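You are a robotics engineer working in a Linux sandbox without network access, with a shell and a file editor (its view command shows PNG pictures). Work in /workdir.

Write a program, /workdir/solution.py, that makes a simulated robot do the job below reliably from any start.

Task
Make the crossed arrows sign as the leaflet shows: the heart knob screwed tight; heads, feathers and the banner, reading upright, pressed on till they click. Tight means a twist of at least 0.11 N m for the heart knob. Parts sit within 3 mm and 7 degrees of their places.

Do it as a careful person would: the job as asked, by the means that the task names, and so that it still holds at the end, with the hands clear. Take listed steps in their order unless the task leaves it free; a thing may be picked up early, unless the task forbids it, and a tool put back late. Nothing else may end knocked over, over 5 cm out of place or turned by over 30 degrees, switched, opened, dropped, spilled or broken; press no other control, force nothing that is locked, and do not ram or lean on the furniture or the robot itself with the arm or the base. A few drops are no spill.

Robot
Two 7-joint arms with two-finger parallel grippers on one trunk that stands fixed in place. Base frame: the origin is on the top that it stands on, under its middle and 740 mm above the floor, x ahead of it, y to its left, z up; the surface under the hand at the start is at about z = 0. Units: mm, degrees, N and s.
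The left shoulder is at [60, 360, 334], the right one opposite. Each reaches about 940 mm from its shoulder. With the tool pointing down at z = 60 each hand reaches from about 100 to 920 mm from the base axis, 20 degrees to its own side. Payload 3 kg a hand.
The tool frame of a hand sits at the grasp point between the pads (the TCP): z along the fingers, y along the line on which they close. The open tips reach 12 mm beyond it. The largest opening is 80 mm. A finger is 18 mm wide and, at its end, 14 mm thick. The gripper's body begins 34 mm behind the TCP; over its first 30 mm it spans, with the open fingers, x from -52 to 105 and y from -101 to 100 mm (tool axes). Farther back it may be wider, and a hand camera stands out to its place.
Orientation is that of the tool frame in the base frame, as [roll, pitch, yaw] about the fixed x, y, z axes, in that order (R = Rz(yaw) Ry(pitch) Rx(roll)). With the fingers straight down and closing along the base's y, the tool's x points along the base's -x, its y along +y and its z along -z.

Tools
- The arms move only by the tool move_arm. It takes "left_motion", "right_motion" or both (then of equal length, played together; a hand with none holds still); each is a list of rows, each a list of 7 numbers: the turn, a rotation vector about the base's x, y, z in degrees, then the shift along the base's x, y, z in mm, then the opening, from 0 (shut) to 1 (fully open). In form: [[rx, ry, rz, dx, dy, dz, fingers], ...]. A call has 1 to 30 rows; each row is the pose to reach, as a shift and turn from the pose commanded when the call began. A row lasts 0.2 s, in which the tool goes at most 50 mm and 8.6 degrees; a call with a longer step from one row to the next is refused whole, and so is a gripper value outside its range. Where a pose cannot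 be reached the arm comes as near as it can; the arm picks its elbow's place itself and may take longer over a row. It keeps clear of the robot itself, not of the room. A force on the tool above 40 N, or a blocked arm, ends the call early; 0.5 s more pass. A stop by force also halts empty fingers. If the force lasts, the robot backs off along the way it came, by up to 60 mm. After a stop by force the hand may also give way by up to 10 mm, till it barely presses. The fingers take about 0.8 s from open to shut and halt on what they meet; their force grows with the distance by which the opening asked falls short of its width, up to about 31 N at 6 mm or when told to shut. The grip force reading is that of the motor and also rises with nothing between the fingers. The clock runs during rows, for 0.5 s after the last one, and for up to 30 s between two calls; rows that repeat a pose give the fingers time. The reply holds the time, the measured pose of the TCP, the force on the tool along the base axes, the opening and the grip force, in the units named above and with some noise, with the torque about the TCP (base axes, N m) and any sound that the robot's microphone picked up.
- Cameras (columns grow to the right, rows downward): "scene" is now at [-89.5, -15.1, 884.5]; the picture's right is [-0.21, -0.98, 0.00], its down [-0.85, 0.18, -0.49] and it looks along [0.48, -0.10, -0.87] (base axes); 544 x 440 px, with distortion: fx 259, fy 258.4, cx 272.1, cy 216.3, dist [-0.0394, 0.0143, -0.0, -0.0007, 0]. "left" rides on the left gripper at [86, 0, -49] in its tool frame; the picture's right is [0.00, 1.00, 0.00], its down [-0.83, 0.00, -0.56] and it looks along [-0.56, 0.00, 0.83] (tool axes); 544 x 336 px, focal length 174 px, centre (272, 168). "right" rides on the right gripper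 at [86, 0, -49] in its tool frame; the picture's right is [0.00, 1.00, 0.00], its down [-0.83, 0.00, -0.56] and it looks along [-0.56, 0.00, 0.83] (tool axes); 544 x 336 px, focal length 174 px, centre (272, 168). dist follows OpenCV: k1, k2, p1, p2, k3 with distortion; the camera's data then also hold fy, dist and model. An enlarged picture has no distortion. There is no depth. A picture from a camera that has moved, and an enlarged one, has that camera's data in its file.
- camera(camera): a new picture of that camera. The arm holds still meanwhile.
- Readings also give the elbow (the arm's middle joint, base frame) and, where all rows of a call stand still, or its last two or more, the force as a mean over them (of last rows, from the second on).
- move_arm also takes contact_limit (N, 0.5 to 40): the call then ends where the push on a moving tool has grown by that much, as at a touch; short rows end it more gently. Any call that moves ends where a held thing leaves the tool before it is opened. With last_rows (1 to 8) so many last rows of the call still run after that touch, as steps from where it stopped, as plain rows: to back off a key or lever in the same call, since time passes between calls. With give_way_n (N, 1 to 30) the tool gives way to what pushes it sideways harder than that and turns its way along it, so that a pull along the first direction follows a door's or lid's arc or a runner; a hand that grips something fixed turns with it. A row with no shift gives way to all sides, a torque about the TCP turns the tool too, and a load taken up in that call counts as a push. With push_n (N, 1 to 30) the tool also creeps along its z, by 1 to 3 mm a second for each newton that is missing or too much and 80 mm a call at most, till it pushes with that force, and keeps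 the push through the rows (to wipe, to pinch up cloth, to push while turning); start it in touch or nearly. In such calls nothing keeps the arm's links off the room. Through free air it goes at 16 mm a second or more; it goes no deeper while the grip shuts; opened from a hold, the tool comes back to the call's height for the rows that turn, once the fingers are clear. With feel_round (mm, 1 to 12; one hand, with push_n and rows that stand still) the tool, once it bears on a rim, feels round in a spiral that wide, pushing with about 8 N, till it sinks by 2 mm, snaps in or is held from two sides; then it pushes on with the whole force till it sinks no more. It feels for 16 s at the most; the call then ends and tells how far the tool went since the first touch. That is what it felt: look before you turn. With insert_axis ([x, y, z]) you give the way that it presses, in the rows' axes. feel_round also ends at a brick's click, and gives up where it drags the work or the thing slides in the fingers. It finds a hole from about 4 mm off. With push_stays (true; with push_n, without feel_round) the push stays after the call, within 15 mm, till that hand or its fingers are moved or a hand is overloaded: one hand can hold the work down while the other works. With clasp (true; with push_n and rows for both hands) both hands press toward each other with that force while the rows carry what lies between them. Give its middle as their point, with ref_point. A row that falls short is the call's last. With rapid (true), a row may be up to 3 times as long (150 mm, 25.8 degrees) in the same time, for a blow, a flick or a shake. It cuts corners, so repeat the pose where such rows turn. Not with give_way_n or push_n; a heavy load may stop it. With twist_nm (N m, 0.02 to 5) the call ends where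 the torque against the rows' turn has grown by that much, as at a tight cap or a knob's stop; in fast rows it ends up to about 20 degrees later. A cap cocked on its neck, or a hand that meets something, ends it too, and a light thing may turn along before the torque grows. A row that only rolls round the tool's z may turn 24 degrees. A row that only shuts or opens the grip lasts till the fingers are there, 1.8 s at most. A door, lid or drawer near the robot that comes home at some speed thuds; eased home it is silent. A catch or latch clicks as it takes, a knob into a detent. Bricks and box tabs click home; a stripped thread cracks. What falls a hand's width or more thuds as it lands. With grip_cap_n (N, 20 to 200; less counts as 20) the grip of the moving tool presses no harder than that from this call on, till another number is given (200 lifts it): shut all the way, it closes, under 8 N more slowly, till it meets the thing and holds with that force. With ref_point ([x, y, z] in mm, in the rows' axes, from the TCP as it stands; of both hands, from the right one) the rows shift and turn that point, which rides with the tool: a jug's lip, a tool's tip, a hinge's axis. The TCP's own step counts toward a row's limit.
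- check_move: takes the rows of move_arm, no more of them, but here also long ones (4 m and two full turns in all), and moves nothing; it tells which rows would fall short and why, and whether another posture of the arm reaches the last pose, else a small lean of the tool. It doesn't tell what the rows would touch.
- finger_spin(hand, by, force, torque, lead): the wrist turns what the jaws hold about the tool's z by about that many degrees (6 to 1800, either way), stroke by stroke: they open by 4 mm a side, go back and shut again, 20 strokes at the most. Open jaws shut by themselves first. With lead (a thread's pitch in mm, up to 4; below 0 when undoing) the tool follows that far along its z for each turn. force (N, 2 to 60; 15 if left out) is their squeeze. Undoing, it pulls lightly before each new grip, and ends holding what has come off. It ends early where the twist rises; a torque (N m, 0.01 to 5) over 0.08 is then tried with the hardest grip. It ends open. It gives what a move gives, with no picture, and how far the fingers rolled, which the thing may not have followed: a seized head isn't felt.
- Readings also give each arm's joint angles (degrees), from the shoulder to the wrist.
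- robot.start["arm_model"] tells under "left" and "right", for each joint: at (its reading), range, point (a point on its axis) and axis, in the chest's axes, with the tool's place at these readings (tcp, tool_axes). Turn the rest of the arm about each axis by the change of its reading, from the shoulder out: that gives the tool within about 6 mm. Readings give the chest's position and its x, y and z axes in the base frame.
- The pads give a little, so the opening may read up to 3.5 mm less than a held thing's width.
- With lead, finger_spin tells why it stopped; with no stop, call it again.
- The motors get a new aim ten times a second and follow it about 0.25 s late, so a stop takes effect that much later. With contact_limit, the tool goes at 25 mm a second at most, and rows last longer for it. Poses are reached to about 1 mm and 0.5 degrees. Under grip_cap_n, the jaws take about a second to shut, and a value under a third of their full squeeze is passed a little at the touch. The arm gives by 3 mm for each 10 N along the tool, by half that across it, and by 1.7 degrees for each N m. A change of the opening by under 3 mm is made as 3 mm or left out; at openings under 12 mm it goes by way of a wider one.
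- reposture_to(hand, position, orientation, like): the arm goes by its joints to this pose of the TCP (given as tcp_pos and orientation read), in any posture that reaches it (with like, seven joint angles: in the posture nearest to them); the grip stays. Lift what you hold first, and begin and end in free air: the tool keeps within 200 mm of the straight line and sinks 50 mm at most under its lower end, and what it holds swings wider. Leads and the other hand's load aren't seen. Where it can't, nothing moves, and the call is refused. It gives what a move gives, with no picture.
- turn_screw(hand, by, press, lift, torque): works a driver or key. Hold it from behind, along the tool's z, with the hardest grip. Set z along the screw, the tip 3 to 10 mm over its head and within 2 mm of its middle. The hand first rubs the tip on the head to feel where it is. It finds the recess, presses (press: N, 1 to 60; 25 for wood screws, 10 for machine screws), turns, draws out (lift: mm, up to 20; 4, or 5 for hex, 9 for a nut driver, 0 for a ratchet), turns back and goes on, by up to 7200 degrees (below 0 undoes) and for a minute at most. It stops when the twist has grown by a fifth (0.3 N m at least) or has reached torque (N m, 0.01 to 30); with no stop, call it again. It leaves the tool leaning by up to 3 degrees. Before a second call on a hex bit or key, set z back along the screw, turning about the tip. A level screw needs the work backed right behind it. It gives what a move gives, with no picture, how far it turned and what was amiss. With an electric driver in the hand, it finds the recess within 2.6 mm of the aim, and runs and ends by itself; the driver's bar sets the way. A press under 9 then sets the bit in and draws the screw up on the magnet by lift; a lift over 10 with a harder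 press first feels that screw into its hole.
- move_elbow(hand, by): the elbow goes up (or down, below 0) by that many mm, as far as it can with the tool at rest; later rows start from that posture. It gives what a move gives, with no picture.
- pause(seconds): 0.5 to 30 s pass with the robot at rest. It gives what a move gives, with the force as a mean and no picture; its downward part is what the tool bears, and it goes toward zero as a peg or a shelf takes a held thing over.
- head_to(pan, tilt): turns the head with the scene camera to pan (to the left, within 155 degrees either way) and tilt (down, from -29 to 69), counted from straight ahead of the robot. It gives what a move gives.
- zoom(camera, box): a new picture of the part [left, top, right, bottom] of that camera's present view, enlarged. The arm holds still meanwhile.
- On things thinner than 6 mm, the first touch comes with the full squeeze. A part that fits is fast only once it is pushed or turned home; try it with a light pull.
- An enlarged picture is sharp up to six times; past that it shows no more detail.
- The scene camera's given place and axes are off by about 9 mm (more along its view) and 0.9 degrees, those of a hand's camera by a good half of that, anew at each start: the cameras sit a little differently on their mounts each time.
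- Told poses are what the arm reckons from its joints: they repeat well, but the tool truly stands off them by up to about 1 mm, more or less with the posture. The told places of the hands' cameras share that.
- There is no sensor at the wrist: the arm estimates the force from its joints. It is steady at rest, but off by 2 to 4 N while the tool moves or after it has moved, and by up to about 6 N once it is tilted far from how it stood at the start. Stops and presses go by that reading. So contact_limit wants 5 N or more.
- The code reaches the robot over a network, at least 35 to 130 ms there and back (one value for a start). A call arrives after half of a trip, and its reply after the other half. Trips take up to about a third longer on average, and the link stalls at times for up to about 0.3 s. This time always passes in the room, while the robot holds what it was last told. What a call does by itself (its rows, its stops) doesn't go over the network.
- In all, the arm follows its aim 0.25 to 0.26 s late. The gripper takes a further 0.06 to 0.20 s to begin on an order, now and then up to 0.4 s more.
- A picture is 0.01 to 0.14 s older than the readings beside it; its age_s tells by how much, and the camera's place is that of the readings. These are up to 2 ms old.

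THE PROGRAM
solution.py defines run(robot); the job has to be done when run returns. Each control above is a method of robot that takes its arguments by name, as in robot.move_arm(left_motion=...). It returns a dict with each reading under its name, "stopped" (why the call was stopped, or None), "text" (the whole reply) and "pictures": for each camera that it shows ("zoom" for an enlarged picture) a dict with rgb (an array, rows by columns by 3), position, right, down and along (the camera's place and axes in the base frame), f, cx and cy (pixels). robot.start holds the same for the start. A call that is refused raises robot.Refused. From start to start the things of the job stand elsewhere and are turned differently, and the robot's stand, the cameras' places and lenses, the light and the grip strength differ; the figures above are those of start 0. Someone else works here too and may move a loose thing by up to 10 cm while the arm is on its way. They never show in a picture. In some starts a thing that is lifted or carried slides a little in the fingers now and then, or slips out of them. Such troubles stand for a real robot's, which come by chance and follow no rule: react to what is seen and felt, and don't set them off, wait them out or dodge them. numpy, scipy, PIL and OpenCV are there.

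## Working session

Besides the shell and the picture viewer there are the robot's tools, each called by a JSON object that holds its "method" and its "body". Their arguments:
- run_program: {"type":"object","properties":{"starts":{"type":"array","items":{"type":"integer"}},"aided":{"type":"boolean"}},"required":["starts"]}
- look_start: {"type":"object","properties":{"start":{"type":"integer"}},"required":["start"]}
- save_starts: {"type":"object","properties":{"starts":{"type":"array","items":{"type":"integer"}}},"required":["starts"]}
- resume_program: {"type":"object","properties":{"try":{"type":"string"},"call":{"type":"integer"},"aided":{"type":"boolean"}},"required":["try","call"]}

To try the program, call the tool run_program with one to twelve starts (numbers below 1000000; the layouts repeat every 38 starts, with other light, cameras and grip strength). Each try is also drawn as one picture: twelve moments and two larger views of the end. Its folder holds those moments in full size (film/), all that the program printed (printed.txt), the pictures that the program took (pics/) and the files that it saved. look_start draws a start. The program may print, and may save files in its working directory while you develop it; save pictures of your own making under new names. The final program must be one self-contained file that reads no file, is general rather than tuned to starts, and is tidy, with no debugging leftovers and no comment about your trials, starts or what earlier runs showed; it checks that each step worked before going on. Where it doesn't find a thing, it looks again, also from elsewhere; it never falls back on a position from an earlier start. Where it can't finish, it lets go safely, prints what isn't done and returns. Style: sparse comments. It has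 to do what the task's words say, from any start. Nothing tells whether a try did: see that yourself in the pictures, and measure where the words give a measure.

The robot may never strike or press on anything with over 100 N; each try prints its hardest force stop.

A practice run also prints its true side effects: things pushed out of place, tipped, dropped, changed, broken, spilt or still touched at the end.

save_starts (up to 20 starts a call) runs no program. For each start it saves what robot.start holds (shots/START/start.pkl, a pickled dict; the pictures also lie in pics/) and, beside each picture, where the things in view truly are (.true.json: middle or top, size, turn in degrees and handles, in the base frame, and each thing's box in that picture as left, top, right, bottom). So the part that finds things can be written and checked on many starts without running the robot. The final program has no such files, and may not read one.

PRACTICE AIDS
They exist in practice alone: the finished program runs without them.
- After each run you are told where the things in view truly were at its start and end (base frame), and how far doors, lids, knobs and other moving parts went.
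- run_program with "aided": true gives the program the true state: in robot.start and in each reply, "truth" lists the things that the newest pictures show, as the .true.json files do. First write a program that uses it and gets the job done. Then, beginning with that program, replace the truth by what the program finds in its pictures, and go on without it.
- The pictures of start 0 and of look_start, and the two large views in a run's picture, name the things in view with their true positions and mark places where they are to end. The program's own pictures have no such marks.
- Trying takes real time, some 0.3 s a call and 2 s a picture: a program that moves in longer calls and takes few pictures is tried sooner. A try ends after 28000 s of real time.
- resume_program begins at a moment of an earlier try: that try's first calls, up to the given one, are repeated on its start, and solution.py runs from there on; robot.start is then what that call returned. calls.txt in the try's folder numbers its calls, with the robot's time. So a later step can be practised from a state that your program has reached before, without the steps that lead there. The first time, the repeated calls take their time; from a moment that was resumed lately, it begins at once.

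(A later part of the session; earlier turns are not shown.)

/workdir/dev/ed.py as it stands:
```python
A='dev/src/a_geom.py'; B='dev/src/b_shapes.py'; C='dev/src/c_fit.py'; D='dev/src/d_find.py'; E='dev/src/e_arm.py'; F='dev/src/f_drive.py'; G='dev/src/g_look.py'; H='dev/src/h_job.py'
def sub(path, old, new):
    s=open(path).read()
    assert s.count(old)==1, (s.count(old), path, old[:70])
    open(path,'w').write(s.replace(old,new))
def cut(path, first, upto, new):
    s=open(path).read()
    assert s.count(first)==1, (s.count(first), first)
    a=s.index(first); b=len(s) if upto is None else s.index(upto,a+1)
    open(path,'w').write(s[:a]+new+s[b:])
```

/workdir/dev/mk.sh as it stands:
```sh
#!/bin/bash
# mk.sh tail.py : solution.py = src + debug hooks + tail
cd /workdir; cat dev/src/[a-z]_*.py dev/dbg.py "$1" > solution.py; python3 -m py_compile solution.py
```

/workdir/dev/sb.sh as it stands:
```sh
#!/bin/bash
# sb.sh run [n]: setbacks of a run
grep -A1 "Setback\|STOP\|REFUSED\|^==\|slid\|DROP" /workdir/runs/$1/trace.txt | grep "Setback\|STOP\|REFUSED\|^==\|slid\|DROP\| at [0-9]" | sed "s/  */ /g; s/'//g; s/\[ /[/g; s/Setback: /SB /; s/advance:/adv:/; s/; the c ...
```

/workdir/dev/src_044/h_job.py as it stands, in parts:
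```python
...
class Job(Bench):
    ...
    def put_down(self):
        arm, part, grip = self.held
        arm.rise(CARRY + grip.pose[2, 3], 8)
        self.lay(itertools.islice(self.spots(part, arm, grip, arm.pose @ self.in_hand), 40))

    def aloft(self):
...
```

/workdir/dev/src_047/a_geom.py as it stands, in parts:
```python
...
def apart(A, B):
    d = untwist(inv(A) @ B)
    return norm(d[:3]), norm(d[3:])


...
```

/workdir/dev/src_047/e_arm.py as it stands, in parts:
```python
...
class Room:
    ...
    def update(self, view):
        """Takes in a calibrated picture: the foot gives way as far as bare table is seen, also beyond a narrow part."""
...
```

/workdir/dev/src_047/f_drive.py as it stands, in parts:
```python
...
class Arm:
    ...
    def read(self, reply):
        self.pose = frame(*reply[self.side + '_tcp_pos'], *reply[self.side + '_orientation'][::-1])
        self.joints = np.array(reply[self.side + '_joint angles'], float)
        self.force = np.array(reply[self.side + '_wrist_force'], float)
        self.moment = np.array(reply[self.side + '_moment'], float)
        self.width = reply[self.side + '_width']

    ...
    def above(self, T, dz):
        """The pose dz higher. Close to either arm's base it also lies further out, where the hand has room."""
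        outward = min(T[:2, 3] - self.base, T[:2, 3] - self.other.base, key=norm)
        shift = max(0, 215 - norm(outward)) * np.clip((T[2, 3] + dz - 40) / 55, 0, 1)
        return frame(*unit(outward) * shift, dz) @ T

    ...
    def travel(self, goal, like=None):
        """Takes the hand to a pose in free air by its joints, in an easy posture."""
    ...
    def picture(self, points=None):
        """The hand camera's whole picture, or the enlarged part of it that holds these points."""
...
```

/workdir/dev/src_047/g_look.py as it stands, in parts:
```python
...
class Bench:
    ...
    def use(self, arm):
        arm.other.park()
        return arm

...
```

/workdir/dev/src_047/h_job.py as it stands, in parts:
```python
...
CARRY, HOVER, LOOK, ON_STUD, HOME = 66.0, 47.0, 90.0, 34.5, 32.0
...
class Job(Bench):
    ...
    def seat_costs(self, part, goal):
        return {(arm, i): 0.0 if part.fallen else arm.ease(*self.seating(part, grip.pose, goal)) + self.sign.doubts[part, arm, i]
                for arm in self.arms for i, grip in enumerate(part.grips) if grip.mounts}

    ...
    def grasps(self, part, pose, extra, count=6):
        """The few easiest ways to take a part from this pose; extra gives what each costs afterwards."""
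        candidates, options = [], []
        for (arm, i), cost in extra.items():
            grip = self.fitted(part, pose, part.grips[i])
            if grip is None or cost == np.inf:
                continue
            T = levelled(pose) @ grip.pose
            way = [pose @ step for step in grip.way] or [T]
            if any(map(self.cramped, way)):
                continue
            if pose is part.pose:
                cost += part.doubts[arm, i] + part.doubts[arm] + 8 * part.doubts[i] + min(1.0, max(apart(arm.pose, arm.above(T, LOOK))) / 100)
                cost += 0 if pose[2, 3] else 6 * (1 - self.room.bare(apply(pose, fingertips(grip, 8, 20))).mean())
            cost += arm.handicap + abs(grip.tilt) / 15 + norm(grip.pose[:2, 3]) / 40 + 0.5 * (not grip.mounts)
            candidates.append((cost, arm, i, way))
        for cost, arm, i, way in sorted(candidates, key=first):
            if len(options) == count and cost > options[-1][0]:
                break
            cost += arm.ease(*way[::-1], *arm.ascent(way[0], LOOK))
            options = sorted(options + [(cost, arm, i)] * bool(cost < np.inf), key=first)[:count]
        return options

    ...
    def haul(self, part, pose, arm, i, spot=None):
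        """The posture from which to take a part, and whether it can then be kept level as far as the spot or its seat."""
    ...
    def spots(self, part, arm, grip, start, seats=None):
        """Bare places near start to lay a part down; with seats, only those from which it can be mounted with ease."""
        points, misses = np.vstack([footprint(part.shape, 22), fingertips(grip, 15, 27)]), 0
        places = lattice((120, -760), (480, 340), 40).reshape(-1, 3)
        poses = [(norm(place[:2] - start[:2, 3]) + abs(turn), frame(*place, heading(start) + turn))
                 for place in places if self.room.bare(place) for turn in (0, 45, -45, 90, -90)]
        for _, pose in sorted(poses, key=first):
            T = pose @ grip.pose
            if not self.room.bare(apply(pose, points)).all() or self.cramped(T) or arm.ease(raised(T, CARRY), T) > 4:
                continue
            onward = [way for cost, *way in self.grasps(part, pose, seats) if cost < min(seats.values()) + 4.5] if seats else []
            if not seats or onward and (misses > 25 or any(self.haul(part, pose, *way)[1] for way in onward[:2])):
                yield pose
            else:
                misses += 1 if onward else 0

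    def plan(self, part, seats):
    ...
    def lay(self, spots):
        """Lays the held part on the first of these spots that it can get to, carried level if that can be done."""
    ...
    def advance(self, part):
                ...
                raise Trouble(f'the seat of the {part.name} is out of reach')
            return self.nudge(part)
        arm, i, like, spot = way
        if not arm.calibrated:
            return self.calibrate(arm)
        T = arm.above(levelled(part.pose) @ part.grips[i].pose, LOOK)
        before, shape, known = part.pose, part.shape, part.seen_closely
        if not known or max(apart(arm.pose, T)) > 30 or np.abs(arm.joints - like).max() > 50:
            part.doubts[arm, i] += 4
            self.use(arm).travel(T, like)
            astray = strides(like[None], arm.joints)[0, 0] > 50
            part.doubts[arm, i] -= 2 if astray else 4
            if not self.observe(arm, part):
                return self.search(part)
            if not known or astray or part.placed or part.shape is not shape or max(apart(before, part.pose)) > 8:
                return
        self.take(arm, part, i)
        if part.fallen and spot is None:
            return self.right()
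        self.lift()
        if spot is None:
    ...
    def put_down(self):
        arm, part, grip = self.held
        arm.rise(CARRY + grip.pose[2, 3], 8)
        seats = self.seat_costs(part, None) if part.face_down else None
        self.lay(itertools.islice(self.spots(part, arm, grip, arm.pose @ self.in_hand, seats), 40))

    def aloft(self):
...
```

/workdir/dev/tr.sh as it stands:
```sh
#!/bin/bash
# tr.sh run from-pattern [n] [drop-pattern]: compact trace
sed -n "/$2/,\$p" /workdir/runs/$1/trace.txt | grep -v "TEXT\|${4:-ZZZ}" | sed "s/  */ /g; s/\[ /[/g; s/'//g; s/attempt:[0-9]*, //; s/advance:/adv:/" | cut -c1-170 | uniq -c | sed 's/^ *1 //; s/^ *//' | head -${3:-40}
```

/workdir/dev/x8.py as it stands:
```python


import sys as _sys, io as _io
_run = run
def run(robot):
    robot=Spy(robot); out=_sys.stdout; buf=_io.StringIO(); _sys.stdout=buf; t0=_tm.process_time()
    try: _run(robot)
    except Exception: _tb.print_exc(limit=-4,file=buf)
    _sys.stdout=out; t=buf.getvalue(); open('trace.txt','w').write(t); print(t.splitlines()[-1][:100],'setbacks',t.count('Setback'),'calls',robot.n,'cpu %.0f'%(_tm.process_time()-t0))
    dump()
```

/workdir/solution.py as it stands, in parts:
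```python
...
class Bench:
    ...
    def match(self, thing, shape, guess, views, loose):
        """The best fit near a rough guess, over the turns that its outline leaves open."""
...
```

{"method": "run_program", "body": {"starts": [1043]}}

```text
start 1043: the program ran to its end; ended at 863 s after 631 calls; force stops 0; side effects: none; picture: runs/048_start1043/film.png
truly, at the start (base frame, mm): round sign middle [351.0, -36.0, 21.0], turned -88.0 degrees; white arrow shaft middle [202.0, 203.0, 12.0], turned 154.0 degrees; brown arrow shaft middle [377.0, -191.0, 12.0], turned 3.0 degrees; white arrow head middle [546.0, -355.0, 5.0], turned -42.0 degrees; white arrow feather middle [430.0, 346.0, 5.0], turned -57.0 degrees; brown arrow head middle [287.0, 368.0, 5.0], turned -88.0 degrees; brown arrow feather middle [118.0, -190.0, 5.0], turned -2.0 degrees; heart knob middle [311.0, -378.0, 13.0], turned -21.0 degrees; word banner middle [225.0, -244.0, 5.0], turned 55.0 degrees; light switch rocker middle [734.0, -450.0, 453.0], turned to 7.0 degrees (shut -7.0, open 7.0); leaflet middle [613.0, -25.0, 133.0], turned -85.0 degrees; red short wedge block middle [422.0, 433.0, 9.0], turned -3.0 degrees
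truly, at the end (base frame, mm): round sign middle [354.0, -37.0, 21.0], turned -89.0 degrees; white arrow shaft middle [354.0, -37.0, 30.0], turned -44.0 degrees; brown arrow shaft middle [354.0, -37.0, 29.0], turned 46.0 degrees; white arrow head middle [423.0, -103.0, 37.0], turned -43.0 degrees; white arrow feather middle [292.0, 21.0, 37.0], turned -43.0 degrees; brown arrow head middle [420.0, 31.0, 37.0], turned 46.0 degrees; brown arrow feather middle [295.0, -99.0, 37.0], turned 46.0 degrees; heart knob middle [352.0, -37.0, 45.0], turned -94.0 degrees; word banner middle [262.0, -39.0, 23.0], turned -89.0 degrees; red short wedge block middle [422.0, 433.0, 9.0], turned -3.0 degrees; pink long wedge block middle [428.0, 506.0, 9.0], turned 4.0 degrees; pink slim slant block middle [283.0, 431.0, 9.0], turned 4.0 degrees; red square block middle [283.0, 504.0, 9.0], turned -178.0 degrees; white square block middle [428.0, 577.0, 9.0], turned -176.0 degrees; teal wide slant block middle [283.0, 577.0, 9.0], turned -176.0 degrees
truly, parts that move: light switch rocker turns from -7 (shut) to 7 (open) degrees: 7 at the start, 7 to 7 on the way, 7 at the end
The sign is finished. setbacks 5 calls 631 cpu 148
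```

```bash
cd /workdir/dev; ./sb.sh 048_start1043; ./tr.sh 048_start1043 "== heart" 40 "fit \|turn \|track"
```

```text
== white shaft call 12
== brown shaft call 81
== heart knob call 126
REFUSED 128 repo [301. -376. 116.] [39. 83. 77. 57. -77. 83. 28.] 
REFUSED 129 repo [301. -376. 116.] [41. 77. 65. 58. -65. 77. 27.] 
REFUSED 130 repo [301. -376. 116.] [38. 98. 101. 57. -103. 95. 28.] 
REFUSED 131 repo [301. -376. 116.] [46. 68. 48. 59. -48. 70. 23.] 
SB the left arm found no way. at 131 [adv:2102, travel:1010]
REFUSED 132 repo [301. -376. 116.] [39. 83. 77. 57. -78. 83. -152.] 
REFUSED 133 repo [301. -376. 116.] [41. 77. 65. 58. -65. 77. -153.] 
REFUSED 134 repo [301. -376. 116.] [38. 98. 101. 57. -102. 95. -152.] 
REFUSED 135 repo [301. -376. 116.] [46. 68. 48. 59. -48. 70. -157.] 
SB the left arm found no way. at 135 [adv:2102, travel:1010]
REFUSED 136 repo [294. -373. 116.] [38. 82. 75. 60. -75. 82. -61.] 
REFUSED 137 repo [294. -373. 116.] [41. 74. 61. 61. -60. 75. -63.] 
SB the left arm found no way. at 137 [adv:2102, travel:1010]
REFUSED 138 repo [301. -376. 116.] [43. 73. 58. 58. -57. 74. -155.] 
SB the left arm found no way. at 138 [adv:2102, travel:1010]
REFUSED 139 repo [301. -376. 116.] [44. 71. 54. 59. -54. 72. 24.] 
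SB the left arm found no way. at 139 [adv:2102, travel:1010]
REFUSED 143 repo [310. -372. 116.] [41. 74. 61. 58. -60. 75. 116.] 
== white head call 335
== brown head call 387
== white feather call 468
== brown feather call 506
== banner call 579

== heart knob call 126
REFUSED 128 reposture_to [301. -376. 116.] [39. 83. 77. 57. -77. 83. 28.] it found no way there; nothing moved
REFUSED 129 reposture_to [301. -376. 116.] [41. 77. 65. 58. -65. 77. 27.] it found no way there; nothing moved
REFUSED 130 reposture_to [301. -376. 116.] [38. 98. 101. 57. -103. 95. 28.] it found no way there; nothing moved
REFUSED 131 reposture_to [301. -376. 116.] [46. 68. 48. 59. -48. 70. 23.] it found no way there; nothing moved
Setback: the left arm found no way.
at 131 [adv:2102, travel:1010]
REFUSED 132 reposture_to [301. -376. 116.] [39. 83. 77. 57. -78. 83. -152.] it found no way there; nothing moved
REFUSED 133 reposture_to [301. -376. 116.] [41. 77. 65. 58. -65. 77. -153.] it found no way there; nothing moved
REFUSED 134 reposture_to [301. -376. 116.] [38. 98. 101. 57. -102. 95. -152.] it found no way there; nothing moved
REFUSED 135 reposture_to [301. -376. 116.] [46. 68. 48. 59. -48. 70. -157.] it found no way there; nothing moved
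Setback: the left arm found no way.
at 135 [adv:2102, travel:1010]
REFUSED 136 reposture_to [294. -373. 116.] [38. 82. 75. 60. -75. 82. -61.] it found no way there; nothing moved
REFUSED 137 reposture_to [294. -373. 116.] [41. 74. 61. 61. -60. 75. -63.] it found no way there; nothing moved
Setback: the left arm found no way.
at 137 [adv:2102, travel:1010]
REFUSED 138 reposture_to [301. -376. 116.] [43. 73. 58. 58. -57. 74. -155.] it found no way there; nothing moved
Setback: the left arm found no way.
at 138 [adv:2102, travel:1010]
REFUSED 139 reposture_to [301. -376. 116.] [44. 71. 54. 59. -54. 72. 24.] it found no way there; nothing moved
Setback: the left arm found no way.
at 139 [adv:2102, travel:1010]
saw heart knob [312.1 -377.2 0. 0. 0. -20.8] 0.99 1.0 
REFUSED 143 reposture_to [310. -372. 116.] [41. 74. 61. 58. -60. 75. 116.] it found no way there; nothing moved
saw heart knob [311.7 -377.6 0. 0. 0. -20.9] 0.99 0.99 
grip heart knob left 0 42.6 [-0.3 0.2 -0.4 0.1 0. 0.1] [-1.5 0.9 0. ] [43. 84. 61. 54. -67. 71. 116.]
held [1.2 0.4 -0.7 -0.2 0.2 0.3] 0.98
off [1.2 0.4 18. -0.2 -0.1 0.4]
held [0.7 -0.4 -0.7 -0.4 0.2 0.3] 0.97
off [-0.6 -0.4 0.1 -0.4 -0.1 -0.2]
short -0.16 [-1.2 0. -1.7] [0.3 0.1 0.7 0.1 0.2 0.2] 139.1
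knob [-1.6 -0.3 2.2 0. 0. -0.5] 0.99
knob [-1.3 1.9 1.6 0. 0. 0.9] 0.98
knob [1.1 1.3 0.7 -0. -0. -0.1] 0.97
knob [0.7 -0.4 -0. -0.1 0. 0.5] 0.97
knob [-1. -0.1 -0.7 -0. 0. -0.2] 0.95
knob [-1. 1.5 -1.6 0. -0. 0.8] 0.97
knob [0.9 1.1 -2.2 -0. -0. 0.5] 0.96
knob [0.8 -0.6 -3.2 -0. -0. 1.1] 0.97
```

```bash
cd /workdir; python3 - <<'P'
exec(open('dev/ed.py').read())
sub(H,"cost += part.doubts[arm, i] + part.doubts[arm] + 8 * part.doubts[i] + min(1.0, max(apart(arm.pose, arm.above(T, LOOK))) / 100)",
"cost += part.doubts[arm, i] + part.doubts[arm] + part.doubts[arm, 'way'] + 8 * part.doubts[i]\n                cost += min(1.0, max(apart(arm.pose, arm.above(T, LOOK))) / 100)")
sub(H,"""            part.doubts[arm, i] += 4
            self.use(arm).travel(T, like)
""","""            part.doubts.update({(arm, i): 4, (arm, 'way'): 3})
            self.use(arm).travel(T, like)
""")
sub(H,"""            part.doubts[arm, i] -= 2 if astray else 4
""","""            part.doubts.subtract({(arm, i): 2 if astray else 4, (arm, 'way'): 3})
""")
P
cat > dev/x17.py <<'P'
exec(open('/workdir/dev/x8.py').read()) if False else None
P
cp dev/x8.py dev/x17.py; cat >> dev/x17.py <<'P'
_rng = np.random.default_rng(); _fake = set(); _did = set()
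def truth(self, part):
    return [(np.round(v['centre']), v.get('yaw'), v.get('tilt')) for k, v in self.robot.truth.items() if all(w in k for w in part.name.split())]
_complete = Job.complete
def complete(self, part):
    if part.name in ('white head', 'brown feather', 'banner') and part.name not in _did:
        _did.add(part.name); _fake.add(part.name); part.face_down = part.dropped = True
    return _complete(self, part)
Job.complete = complete
_rr = Job.reads_right
def rr(self, part, view): return True if part.name in _fake else _rr(self, part, view)
Job.reads_right = rr
_right = Job.right
def right(self):
    arm, part, grip = self.held
    _right(self); _fake.discard(part.name); arm.picture(); print('DROP flipped', part.name, 'tilt', grip.tilt, truth(self, part))
Job.right = right
P
dev/mk.sh dev/x17.py; cat dev/new19.txt
```

```text
0 sign [332 -38 -87] r l rrelay0 lrelay-27 r l r l 9s
1 sign [364 -92 -90] r l l lrelay-27 r r l r 8s
2 sign [ 342 -309  -91] l r rrelay45 r l l rrelay0 SHIFT 72s
3 sign [ 381 -510  -85] r r r rrelay45 lrelay-20 r r r 19s
4 sign [325 -47 -88] r l rrelay45 r r r r r 16s
5 sign [368   0   3] r l lrelay-27 l r r l r 7s
6 sign [374 -13 -84] r l r l r r l l 9s
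7 sign [ 325 -470  -89] r r r r r r r rrelay0 14s
8 sign [ 366 -307 -169] l r r r r l r r 6s
9 sign [254  21 -91] r l r l r r l r 6s
10 sign [363 -62 -94] r l lrelay-20 r r rrelay0 l r 9s
11 sign [ 339 -441  -87] lrelay0 r ? r r lrelay-10 r rrelay0!4 157s
12 sign [314  -1 -92] r l r lrelay-27 r r l l 8s
13 sign [360  11   3] r l l r DRAG(179,286) r l r 6s
14 sign [391  -8 -92] l l lrelay-20 r r r l l 16s
15 sign [ 356 -336  -88] l r r ? l l r rrelay0!14 138s
16 sign [ 349 -422   10] r r r r r r r r 6s
17 sign [351 -36 -88] r l l rrelay0 lrelay0 l lrelay-10 l 16s
18 sign [263 -32  78] lrelay0 l r l l r lrelay-10 l 24s
19 sign [ 344 -394 -104] l r rrelay-10 rrelay0 r l r SHIFT 18s
20 sign [ 374 -434  -87] rrelay-10 r r r lrelay-20 r r rrelay0 22s
21 sign [366 -37   0] r r rrelay0 l r l l l 15s
22 sign [385  15  89] r l lrelay-20 l r r l SHIFT 10s
23 sign [ 390 -304  -86] l r r r l l r ? 5s
24 sign [ 365 -462  -89] r r r rrelay-10 r r r rrelay0 46s
25 sign [373   9 -96] r l l l r r lrelay15 r 11s
26 sign [240 -80  -4] l l ? r l l l l 5s
27 sign [ 361 -124  -96] r l rrelay0 r lrelay0 l r r 9s
28 sign [ 330 -417   -8] r r ? r r lrelay0 r r 16s
29 sign [340  -8 173] r lrelay0 rrelay0 r r r r l 17s
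30 sign [ 317 -328   18] l r ? r r!4 lrelay0 r r 18s
31 sign [322 -35 -87] r l l lrelay-20 r r l r 7s
32 sign [ 203 -113  170] r l lrelay-20 rrelay-10 l r r l 35s
33 sign [ 338 -236  -88] l r ? r l lrelay0 ? rrelay0 10s
34 sign [ 295 -353  139] l rrelay0 rrelay0 SHIFT rrelay0 l ? rrelay0 118s
35 sign [ 320 -247  -88] l r r rrelay45 l lrelay-10 rrelay0 ? 28s
36 sign [ 202   88 -167] r rrelay0 l l r r lrelay0 r 27s
37 sign [333   9  -8] rrelay-10 l r l r l rrelay0 l 13s
```

{"method": "run_program", "body": {"starts": [9,6], "aided": true}}

```text
start 9: the program ran to its end; ended at 2105 s after 1707 calls; force stops 0; side effects: none; picture: runs/049_start9/film.png
truly, at the start (base frame, mm): round sign middle [254.0, 21.0, 21.0], turned -92.0 degrees; white arrow shaft middle [271.0, 176.0, 12.0], turned -179.0 degrees; brown arrow shaft middle [305.0, -195.0, 12.0], turned -12.0 degrees; white arrow head middle [395.0, -312.0, 5.0], turned -1.0 degrees; white arrow feather middle [433.0, 201.0, 5.0], turned 80.0 degrees; brown arrow head middle [286.0, 265.0, 5.0], turned -79.0 degrees; brown arrow feather middle [461.0, 47.0, 5.0], turned -34.0 degrees; heart knob middle [491.0, -324.0, 13.0], turned -140.0 degrees; word banner middle [430.0, -52.0, 5.0], turned 129.0 degrees; light switch rocker middle [734.0, -450.0, 453.0], turned to 7.0 degrees (shut -7.0, open 7.0); leaflet middle [627.0, -25.0, 133.0], turned -92.0 degrees; red short wedge block middle [422.0, 433.0, 9.0], turned -3.0 degrees; pink long wedge block middle [428.0, 506.0, 9.0], turned 4.0 degrees; pink slim slant block middle [283.0, 431.0, 9.0], turned 4.0 degrees; red square block middle [283.0, 504.0, 9.0], turned -178.0 degrees; white square block middle [428.0,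 577.0, 9.0], turned -176.0 degrees
truly, at the end (base frame, mm): round sign middle [259.0, 20.0, 21.0], turned -97.0 degrees; white arrow shaft middle [259.0, 19.0, 29.0], turned -52.0 degrees; brown arrow shaft middle [259.0, 19.0, 29.0], turned 38.0 degrees; white arrow head middle [318.0, -56.0, 37.0], turned -51.0 degrees; white arrow feather middle [207.0, 86.0, 37.0], turned -52.0 degrees; brown arrow head middle [334.0, 79.0, 37.0], turned 39.0 degrees; brown arrow feather middle [192.0, -33.0, 37.0], turned 39.0 degrees; heart knob middle [257.0, 20.0, 45.0], turned -93.0 degrees; word banner middle [168.0, 30.0, 23.0], turned -97.0 degrees; red short wedge block middle [422.0, 433.0, 9.0], turned -3.0 degrees; pink long wedge block middle [428.0, 506.0, 9.0], turned 4.0 degrees; pink slim slant block middle [283.0, 431.0, 9.0], turned 4.0 degrees; red square block middle [283.0, 504.0, 9.0], turned -178.0 degrees; white square block middle [428.0, 577.0, 9.0], turned -176.0 degrees; teal wide slant block middle [283.0, 577.0, 9.0], turned -176.0 degrees
truly, parts that move: light switch rocker turns from -7 (shut) to 7 (open) degrees: 7 at the start, 7 to 7 on the way, 7 at the end
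The sign is finished. setbacks 4 calls 1707 cpu 171

start 6: the program ran to its end; ended at 2211 s after 1706 calls; force stops 0; side effects: none; picture: runs/049_start6/film.png
truly, at the start (base frame, mm): round sign middle [374.0, -13.0, 21.0], turned -84.0 degrees; white arrow shaft middle [202.0, 182.0, 12.0], turned 179.0 degrees; brown arrow shaft middle [377.0, -191.0, 12.0], turned 1.0 degrees; white arrow head middle [304.0, -303.0, 5.0], turned -120.0 degrees; white arrow feather middle [401.0, 230.0, 5.0], turned -76.0 degrees; brown arrow head middle [268.0, 337.0, 5.0], turned 94.0 degrees; brown arrow feather middle [404.0, -308.0, 5.0], turned 28.0 degrees; heart knob middle [358.0, -417.0, 13.0], turned 49.0 degrees; word banner middle [210.0, -224.0, 5.0], turned -119.0 degrees; leaflet middle [632.0, 7.0, 133.0], turned -91.0 degrees; light switch rocker middle [734.0, -450.0, 453.0], turned to 7.0 degrees (shut -7.0, open 7.0)
truly, at the end (base frame, mm): round sign middle [371.0, -9.0, 21.0], turned -85.0 degrees; white arrow shaft middle [371.0, -9.0, 29.0], turned -40.0 degrees; brown arrow shaft middle [371.0, -9.0, 29.0], turned 49.0 degrees; white arrow head middle [444.0, -70.0, 37.0], turned -40.0 degrees; white arrow feather middle [306.0, 46.0, 37.0], turned -40.0 degrees; brown arrow head middle [433.0, 63.0, 37.0], turned 49.0 degrees; brown arrow feather middle [399.0, -280.0, 5.0], turned 79.0 degrees; heart knob middle [370.0, -9.0, 45.0], turned -85.0 degrees; word banner middle [210.0, -224.0, 5.0], turned -119.0 degrees; red short wedge block middle [422.0, 433.0, 9.0], turned -3.0 degrees; pink long wedge block middle [428.0, 506.0, 9.0], turned 4.0 degrees; pink slim slant block middle [283.0, 431.0, 9.0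], turned 4.0 degrees; red square block middle [283.0, 504.0, 9.0], turned -178.0 degrees; white square block middle [428.0, 577.0, 9.0], turned -176.0 degrees; teal wide slant block middle [283.0, 577.0, 9.0], turned -176.0 degrees
truly, parts that move: light switch rocker turns from -7 (shut) to 7 (open) degrees: 7 at the start, 7 to 7 on the way, 7 at the end; door turns from 0 (shut) to 100 (open) degrees: 0 at the start, 0 to 0 on the way, 0 at the end
Not done: brown feather, banner. setbacks 2 calls 1706 cpu 185
```

```bash
cd /workdir/dev; ./sb.sh 049_start9 40; ./sb.sh 049_start6 40
```

```text
== white shaft call 12
== brown shaft call 119
== heart knob call 161
== white head call 348
REFUSED 350 repo [375. -311. 106.] [-112. 3. 106. 162. -122. 2. 117.] 
DROP flipped white head tilt -20 [(array([313., -246., 5.]), -142.0, 180)]
SB the white head does not click, so it has landed face down. at 471 [adv:2116, attach:1844]
DROP flipped white head tilt -20 [(array([314., -274., 5.]), 127.0, 0)]
== brown head call 565
== white feather call 683
== brown feather call 725
DROP flipped brown feather tilt -27 [(array([453., 209., 5.]), 81.0, 180)]
SB the brown feather does not click, so it has landed face down. at 985 [adv:2116, attach:1844]
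REFUSED 1394 repo [161. -120. 756.] [22. -70. 10. 124. -143. -28. 81.] 
DROP flipped brown feather tilt -27 [(array([445., -275., 5.]), -98.0, 0)]
== banner call 1461
DROP flipped banner tilt -27 [(array([409., -211., 5.]), -52.0, 180)]
SB the banner does not lie as was thought. at 1525 [adv:2110, take:1674]
DROP flipped banner tilt -27 [(array([432., -270., 5.]), 128.0, 0)]
SB the seat of the banner is not to be seen. at 1643 [adv:2116, attach:1827, line_up:1796]


== white shaft call 12
== brown shaft call 114
== heart knob call 172
== white head call 375
DROP flipped white head tilt -27 [(array([374., -247., 5.]), -35.0, 180)]
SB the white head does not click, so it has landed face down. at 471 [adv:2116, attach:1844]
REFUSED 476 repo [219. 159. 137.] [-27. 14. 87. 152. 152. -30. -91.] 
REFUSED 478 repo [219. 159. 137.] [-28. 18. 91. 154. 144. -32. -82.] 
REFUSED 479 repo [219. 159. 137.] [-24. 10. 82. 151. 159. -29. -100.] 
REFUSED 480 repo [219. 159. 137.] [152. -18. -89. 154. 144. -32. -82.] 
REFUSED 481 repo [219. 159. 137.] [154. -13. -93. 152. 153. -30. -92.] 
SB the left arm found no way. at 481 [put_down:2125, lay:1763, hoist:1039, travel:1010]
DROP flipped white head tilt -20 [(array([271., -271., 5.]), 127.0, 0)]
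== brown head call 588
== white feather call 641
== brown feather call 682
```

```bash
cd /workdir/dev; ./tr.sh 049_start6 "== brown feather" 30 "fit "; echo; ./tr.sh 049_start9 "== brown feather" 60 "fit "
```

```text
== brown feather call 682
saw brown feather [402.9 -307.3 0. 0. 0. 27.5] 0.96 1.0 
grip brown feather left 21 66.9 [0.1 0. -0. 0. -0.1 -0.1] [0.3 -0.7 0.9] [61. 62. 2. 69. -2. 49. 1.]
saw brown feather [320.5 -280.2 0. 0. 0. 72.4] 0.93 0.99 
saw brown feather [319.8 -280.8 0. 0. 0. 71.6] 0.93 0.99 
grip brown feather left 7 43.2 [-0.3 -0.3 -0.2 0.2 0. 0.1] [0.5 -1.2 1.3] [47. 54. 24. 90. -29. 42. -25.]
saw brown feather [399.8 -279.2 0. 0. 0. 73. ] 0.93 0.99 
grip brown feather right 7 43.1 [-0. -0.2 0.6 -0.1 0.2 0.1] [0.2 -2. 2.2] [78. 33. -46. 152. 82. 23. 63.]
saw brown feather [319.5 -279.6 0. 0. 0. 73. ] 0.93 0.99 
saw brown feather [319. -280.4 0. 0. 0. 72.3] 0.94 0.99 
grip brown feather left 7 43.2 [-0.6 0.1 -0.6 -0. 0.1 -0.1] [0.6 -0.1 1.1] [49. 53. 22. 91. -27. 41. -25.]
saw brown feather [400. -278.8 0. 0. 0. 73.4] 0.94 1.0 
grip brown feather right 7 43.1 [-0.7 -0.5 -0.4 0. 0. 0.1] [1.6 -0.1 3. ] [81. 34. -48. 152. 82. 25. 63.]
saw brown feather [479.2 -279.4 0. 0. 0. 73.3] 0.93 1.0 
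grip brown feather right 7 43.1 [0.1 -0.2 -0.5 0. -0.1 0. ] [0.4 -0.3 3. ] [69. 38. -46. 141. 69. 28. 70.]
saw brown feather [359.8 -279.3 0. 0. 0. 73.6] 0.92 0.99 
saw brown feather [359.2 -279.8 0. 0. 0. 72.8] 0.92 0.99 
grip brown feather left 7 43.2 [-0.1 -0.7 0.1 -0. -0.1 -0.2] [-0.4 -0.8 1.7] [63. 52. 2. 87. -2. 40. -41.]
saw brown feather [440.2 -280.3 0. 0. 0. 74.3] 0.94 0.99 
saw brown feather [439.9 -279.3 0. 0. 0. 74.3] 0.94 1.0 
saw brown feather [440.1 -279.3 0. 0. 0. 74.3] 0.91 1.0 
grip brown feather right 7 43.1 [-0.1 0.3 0.2 -0.1 -0.1 0.1] [0.9 -2.4 2. ] [58. 28. -32. 148. 64. 16. 72.]
saw brown feather [319.9 -279.4 0. 0. 0. 74.2] 0.92 0.99 
saw brown feather [319.6 -279.6 0. 0. 0. 73.5] 0.92 0.99 
grip brown feather left 7 43.2 [0.1 0.3 0. -0. 0. 0.2] [-0.6 -1.9 0.7] [55. 51. 14. 92. -18. 39. -29.]
saw brown feather [400.2 -279.4 0. 0. 0. 74.9] 0.93 1.0 
grip brown feather right 7 43.1 [0.2 0.4 -0.2 -0. -0.2 -0. ] [2.2 0.9 2.3] [75. 31. -44. 152. 79. 21. 62.]
saw brown feather [479.4 -279.4 0. 0. 0. 74.9] 0.93 0.99 
grip brown feather right 7 43.1 [-0.1 -0. -0.2 0.1 0. 0. ] [1. 0.3 3.2] [73. 41. -49. 140. 73. 31. 66.]
saw brown feather [319.2 -280. 0. 0. 0. 75. ] 0.92 0.99 

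== brown feather call 725
saw brown feather [461.3 47.8 0. 0. 0. -34.2] 0.92 0.99 
grip brown feather right 0 43.0 [-0.8 0. -0. -0. 0.1 -0. ] [-0.5 -0.2 0.1] [44. 37. 0. 119. 0. 24. 79.]
saw brown feather [439.3 162.8 0. 0. 0. -78.7] 0.96 1.0 
saw brown feather [439.5 162.3 0. 0. 0. -78.8] 0.96 0.99 
grip brown feather left 28 43.0 [-0.1 -0.2 -0.3 0.1 0.1 0.1] [0.3 0.4 0.8] [26. 24. 0. 149. -2. 8. -51.]
saw brown feather [360.5 238.7 0. 0. 0. -78.8] 0.93 1.0 
saw brown feather [359.4 239.4 0. 0. 0. -79.1] 0.95 0.99 
grip brown feather right 7 43.0 [-0.4 0.1 0. 0. 0. -0.1] [-0.5 1.7 0.6] [62. 47. 1. 98. -2. 35. -37.]
saw brown feather [440.3 241.4 0. 0. 0. -78.9] 0.95 0.99 
saw brown feather [440.4 240.4 0. 0. 0. -78.9] 0.95 0.99 
grip brown feather left 0 43.0 [-0.2 -0.1 -0.3 0.1 -0.2 -0. ] [-0.2 3.7 0.7] [18. 22. 0. 152. 1. 6. -61.]
saw brown feather [360.6 238.6 0. 0. 0. -78.9] 0.93 1.0 
saw brown feather [359.9 238.6 0. 0. 0. -79.2] 0.95 0.98 
grip brown feather right 7 43.0 [-0.1 -0.3 0.1 -0.1 0.1 0. ] [0.5 0.6 0.7] [55. 48. 9. 98. -11. 36. -31.]
saw brown feather [440.6 241.1 0. 0. 0. -78.6] 0.96 1.0 
saw brown feather [440.6 239.5 0. 0. 0. -78.6] 0.93 1.0 
grip brown feather left 73 43.0 [0.4 0. -0.1 0. -0.1 -0.1] [-0.1 1.5 -3.4] [95. 53. -57. 138. 43. 42. 103.]
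rolled [444.1 224.7 53.6 179.6 -79.1 -77.9] [2.5 0. 2.7] 43.0
DROP flipped brown feather tilt -27 [(array([453., 209., 5.]), 81.0, 180)]
saw brown feather [452.4 208.6 0. 0. 0. 80.6] 0.96 0.96 
grip brown feather right 0 43.0 [0.9 0.9 0.1 0.1 0.1 -0.1] [-0.7 -0.5 -0.1] [58. 52. -2. 88. 3. 40. -26.]
held [1.6 0.7 -0.9 0. -0. -0.2] 0.95
off [0.8 0.4 17.8 -0.1 0.1 -0.2]
held [1.4 0.9 -0.8 0. -0.1 -0.2] 0.96
off [0.3 0.1 0.2 -0.1 -0. -0.2]
short -0.2 [-0.3 1.1 1.2] [0.1 0.3 0.7 0.1 -0. 0.2] 161.4
push [-4.6 -3.1 26.8] [-0.3 0.4 1.6 0.1 -0.2 0.2]
Setback: the brown feather does not click, so it has landed face down.
at 985 [adv:2116, attach:1844]
saw brown feather [359. -161.5 0. 0. 0. 37.4] 0.97 0.84 
saw brown feather [359.3 -161.3 0. 0. 0. 37.3] 0.96 0.95 
grip brown feather right 0 43.0 [0.2 -0.1 -0. 0.1 0. 0.1] [-1.2 -0.2 1.9] [18. 21. 6. 156. -38. 4. 25.]
saw brown feather [439. -241.3 0. 0. 0. 82.5] 0.96 0.87 
saw brown feather [440. -240.4 0. 0. 0. 82.4] 0.97 1.0 
saw brown feather [440.2 -239.8 0. 0. 0. 82.4] 0.95 0.99 
grip brown feather right 35 43.0 [0.2 0.3 0.1 -0.1 0.1 0. ] [-0.4 0.5 1.3] [47. 25. -20. 150. 52. 11. 75.]
saw brown feather [360.1 -239.9 0. 0. 0. 82.3] 0.96 1.0 
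saw brown feather [360. -238.9 0. 0. 0. 82.6] 0.97 0.97 
grip brown feather left 35 43.0 [-0.2 0.4 -0.4 0.1 0.1 0.2] [1.9 1.2 0.8] [62. 49. 2. 94. -2. 37. -32.]
saw brown feather [438.7 -282.2 0. 0. 0. 82.1] 0.96 0.83 
saw brown feather [439.9 -281. 0. 0. 0. 82. ] 0.97 0.99 
saw brown feather [440.1 -280.5 0. 0. 0. 82.1] 0.95 0.99 
grip brown feather right 35 43.0 [0.2 -0.5 -0.5 -0.2 0.1 -0. ] [-1.1 0.8 0.1] [16. 21. -2. 155. 14. 4. 97.]
saw brown feather [360.6 -279.4 0. 0. 0. 81.6] 0.97 0.97 
saw brown feather [360.3 -279. 0. 0. 0. 81.9] 0.97 0.97 
grip brown feather left 7 43.0 [-0.2 0.3 0.5 0. 0.1 -0.2] [1. 0.8 0.3] [63. 52. 2. 87. -2. 40. -32.]
saw brown feather [439.8 -320.3 0. 0. 0. 81. ] 0.97 1.0 
saw brown feather [440.3 -320.5 0. 0. 0. 81.1] 0.95 0.99 
grip brown feather right 35 43.0 [0.6 -0.2 -0.7 0. 0. -0. ] [-0.7 0.8 0.9] [12. 21. -3. 156. 17. 4. 90.]
saw brown feather [359.6 -320.6 0. 0. 0. 80.8] 0.97 0.99 
saw brown feather [359.3 -319.9 0. 0. 0. 81.2] 0.96 0.99 
grip brown feather left 35 43.0 [-0. 0.3 0.1 -0. 0.1 0.1] [-0.1 -0.4 1.6] [56. 64. 16. 68. -18. 51. -24.]
saw brown feather [440.1 -320.5 0. 0. 0. 80.7] 0.97 1.0 
saw brown feather [440.5 -320.8 0. 0. 0. 80.8] 0.94 0.98 
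grip brown feather right 35 43.0 [0.1 0.3 0. -0.1 0. 0. ] [-0.8 0.4 0.3] [12. 21. -3. 156. 18. 3. 90.]
saw brown feather [360.2 -319.6 0. 0. 0. 80.7] 0.97 1.0 
saw brown feather [359.7 -319.1 0. 0. 0. 81. ] 0.97 0.99 
grip brown feather left 35 43.0 [-0.3 0. 0.5 0.2 0.1 0.1] [0.4 0.3 -0.9] [58. 63. 13. 68. -15. 51. -26.]
saw brown feather [439.7 -240.8 0. 0. 0. 80.2] 0.96 1.0 
```

```bash
cd /workdir; python3 - <<'P'
exec(open('dev/ed.py').read())
sub(H,"""            if not seats or onward and (misses > 25 or any(self.haul(part, pose, *way)[1] for way in onward[:2])):
                yield pose
            else:
                misses += 1 if onward else 0
""","""            if not seats or onward and (misses > 25 or any(self.haul(part, pose, *way)[1] for way in onward[:2])):
                yield pose
            elif onward and not part.fallen:
                misses += 1
""")
sub(H,"""        seats = self.seat_costs(part, None) if part.face_down else None
        self.lay(itertools.islice(self.spots(part, arm, grip, arm.pose @ self.in_hand, seats), 40))
""","""        self.lay(itertools.islice(self.spots(part, arm, grip, arm.pose @ self.in_hand), 40))
""")
P
ls -d runs/046*; for r in runs/046*; do echo $r; grep -A1 "^DROP" $r/trace.txt | sed 's/  */ /g; s/array//g' | grep -v "^--" | paste - - | cut -c1-200; tail -1 $r/trace.txt; done
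```

```text
runs/046_start11
runs/046_start24
runs/046_start29
runs/046_start5
runs/046_start11
DROP heart knob [-11.2 15. 38. 0. 0. 51.4]	 truth [(([ 352., -431., 45.]), -37.0, 0)]
DROP heart knob [ 53.5 -17.9 38. 0. 0. 42.5]	 truth [(([ 334., -490., 37.]), -62.0, 45)]
DROP white head [38.8 22.9 32. 0. 0. 53.4]	 truth [(([ 340., -514., 23.]), -28.0, 180)]
DROP brown head [-31.9 24.3 32. 0. 0. 127.2]	 truth [(([ 353., -376., 23.]), -2.0, 180)]
Not done: white head, brown head, white feather, brown feather, banner.
runs/046_start24
DROP heart knob [-32.6 -13.9 38. 0. 0. 32.3]	 truth [(([ 351., -430., 32.]), -56.0, 4)]
DROP white head [116.8 34.7 32. 0. 0. 59.8]	 truth [(([ 309., -525., 12.]), 3.0, 42)]
Not done: white head, brown head, white feather, brown feather, banner.
runs/046_start29
DROP heart knob [ 0.1 38.6 38. 0. 0. 20.4]	 truth [(([338., -62., 37.]), -179.0, 54)]
DROP heart knob [ -3.4 -42.5 38. 0. 0. 13.2]	 truth [(([350., 53., 33.]), 174.0, 69)]
DROP white head [ 43.1 124.8 32. 0. 0. 68. ]	 truth [(([ 281., -124., 17.]), -118.0, 25)]
DROP white feather [-67.3 -99.8 32.2 -0. 0. 21.5]	 truth [(([436., 92., 17.]), 160.0, 23)]
Not done: brown head, white feather, brown feather, banner.
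runs/046_start5
DROP heart knob [-4.8 -3.6 38. 0. 0. 22. ]	 truth [(([290., -20., 31.]), 178.0, 180)]
DROP heart knob [28.2 63.6 38. 0. 0. 52. ]	 truth [(([393., 65., 32.]), 55.0, 4)]
DROP white head [78.7 38.9 32. 0. 0. 34.1]	 truth [(([450., 43., 28.]), 41.0, 23)]
DROP brown head [-61. 82.2 32. 0. 0. 133.7]	 truth [(([288., 105., 12.]), -172.0, 37)]
Not done: brown head, white feather, brown feather, banner.
```

```bash
cd /workdir; cat > dev/t94.py <<'P'
import glob,pickle,re,os,numpy as np
n=0
for d in sorted(glob.glob('/workdir/runs/0[34]*')):
    k=int(os.path.basename(d)[:3])
    if k in (45,46,49) or not os.path.exists(d+'/trace.txt'): continue
    t=open(d+'/trace.txt').read()
    if 'DROP' in t: continue
    n+=1; L=t.splitlines(); part=None
    for i,l in enumerate(L):
        if l.startswith('=='): part=l[3:].split(' call')[0]
        if l.startswith('Setback') and ('left the tool' in l or 'not held as' in l):
            where=re.findall(r"'(\w+):\d+'",L[i+1])
            nxt=next((x for x in L[i+2:i+40] if (' saw '+part in x or 'aslant' in x) and 'False' not in x),'')
            print(os.path.basename(d),part,'>'.join(where[1:4]),'|',re.sub(r' +',' ',nxt)[:70])
print(n,'runs')
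P
python3 dev/t94.py
```

```text
030_start44 heart knob attach>line_up>carry |  saw heart knob [382.3 -48.7 0. 0. 0. 97.7] 0.68 0.61
031_start45 heart knob attach>screw>turn | 
031_start66 brown shaft take>go |  saw brown shaft [ 388.1 -608.9 0. 0. 0. 2.3] 0.7 0.95
031_start66 brown head attach>line_up>carry |  saw brown head [ 247.8 -76.7 0. 0. 0. -137.2] 0.91 0.99
032_start65 heart knob take>clasp>check_grip |  saw heart knob [ 512.2 -390.3 0. 0. 0. 83.8] 0.99 1.0
032_start66 white head attach>line_up>carry |  saw white head [ 450.3 -598.8 0. 0. 0. 4.3] 0.93 0.99
033_start80 white shaft take>go |  saw white shaft [427.2 201. 0. 0. 0. -76.1] 0.84 0.39
035_start87 brown shaft take>go |  saw brown shaft [ 275.6 -621.8 0. 0. 0. 25.9] 0.76 0.56
035_start89 brown head take>clasp>check_grip |  saw brown head [175.5 335.2 0. 0. 0. -44. ] 0.8 1.0
036_start51 brown head take>clasp>check_grip |  saw brown head [173.3 313.5 0. 0. 0. -54.7] 0.76 1.0
036_start58 brown head attach>line_up>carry |  saw brown head [ 189.3 -148.6 0. 0. 0. 159.7] 0.9 1.0
037_start1 white shaft lift>lift>go |  saw white shaft [301.1 224.1 0. 0. 0. 104.3] 0.84 0.78 1
040_start203 brown head take>clasp>check_grip |  saw brown head [178. 289.9 0. 0. 0. -60.4] 0.89 1.0 
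040_start241 brown head lift>go |  saw brown head [220.8 375.3 0. 0. 0. -52.8] 0.92 1.0 
040_start241 banner lift>go |  saw banner [ 466.1 -350.8 0. 0. 0. -62.5] 0.78 1.0 
041_start279 white shaft search>use>park |  saw white shaft [404.7 557.8 0. 0. 0. 2.1] 0.62 0.85 1
042_start59 brown shaft lift>go |  saw brown shaft [ 135.6 -113.3 0. 0. 0. 138.1] 0.83 0.86 2
042_start82 white shaft attach>line_up>carry |  saw white shaft [354.4 74.5 0. 0. 0. -12.8] 0.52 0.39 
042_start82 banner lift>go |  saw banner [ 211.6 -223. 0. 0. 0. -119.1] 0.86 1.0 
65 runs
```

```bash
cd /workdir; for d in runs/04[4-9]*; do echo $d $(stat -c %y $d/solution.py | cut -c12-19) $(stat -c %y $d/film.png | cut -c12-19) $(wc -l < $d/calls.txt); done; python3 - <<'P'
import glob,os,re,collections
last={}
for d in sorted(glob.glob('/workdir/runs/0*')):
    m=re.match(r'(\d+)_start(\d+)',os.path.basename(d))
    if not m: continue
    k,s=int(m[1]),int(m[2])
    if k<30 or k in (45,46,49): continue
    p=d+'/printed.txt'; t=open(p).read() if os.path.exists(p) else ''
    tr=open(d+'/trace.txt').read() if os.path.exists(d+'/trace.txt') else ''
    if 'DROP' in tr: continue
    last.setdefault(s%38,[]).append('%d%s'%(k,'+' if 'finished' in t else '-'))
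for l in range(38): print(l,' '.join(last.get(l,[])),end=' | ')
P
```

```text
runs/044_start1004 14:25:27 00:00:00 675
runs/044_start1011 14:25:29 00:00:00 568
runs/044_start1019 14:25:39 00:00:00 593
runs/044_start1026 14:25:29 00:00:00 608
runs/044_start1033 14:25:29 00:00:00 863
runs/045_start11 15:02:00 00:00:00 436
runs/045_start29 15:02:00 00:00:00 378
runs/045_start33 15:02:00 00:00:00 1183
runs/045_start5 15:02:00 00:00:00 914
runs/046_start11 15:57:28 00:00:00 935
runs/046_start24 15:57:28 00:00:00 1617
runs/046_start29 15:57:28 00:00:00 1598
runs/046_start5 15:57:28 00:00:00 1556
runs/047_start1040 16:58:11 00:00:00 619
runs/047_start1041 16:58:11 00:00:00 662
runs/047_start1042 16:58:11 00:00:00 786
runs/047_start1043 16:58:11 00:00:00 621
runs/048_start1043 17:27:12 00:00:00 618
runs/049_start6 17:45:25 00:00:00 1701
runs/049_start9 17:45:25 00:00:00 1705
0 30- 37- 41+ 42+ 44+ | 1 37- | 2 33+ 36+ | 3 30- 31- 32+ 34+ 36+ 37- | 4 33- 34+ 36+ | 5  | 6 30- 42+ | 7 30- 31- 32+ 37- 44- | 8  | 9  | 10  | 11 34+ 35- 36+ | 12 36+ | 13 34- 35- 36- 39- 39+ 40+ 40+ 41- 42+ | 14 30- 31+ 47+ | 15 34- 35+ 47+ | 16 44+ 47+ | 17 47+ 48+ | 18 33- 34+ 37- | 19 34+ 36+ | 20 36+ 37- 39+ | 21 42+ | 22 30- 32- 33+ | 23 44+ | 24  | 25  | 26  | 27 30- 32- | 28 30- 31- 32- 33+ | 29  | 30  | 31 36+ 44+ | 32  | 33  | 34 33- 34+ 36+ | 35 32- 36+ | 36  | 37 36+ | 
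```

```bash
cd /workdir; dev/mk.sh dev/x8.py
```

```text
(no output)
```

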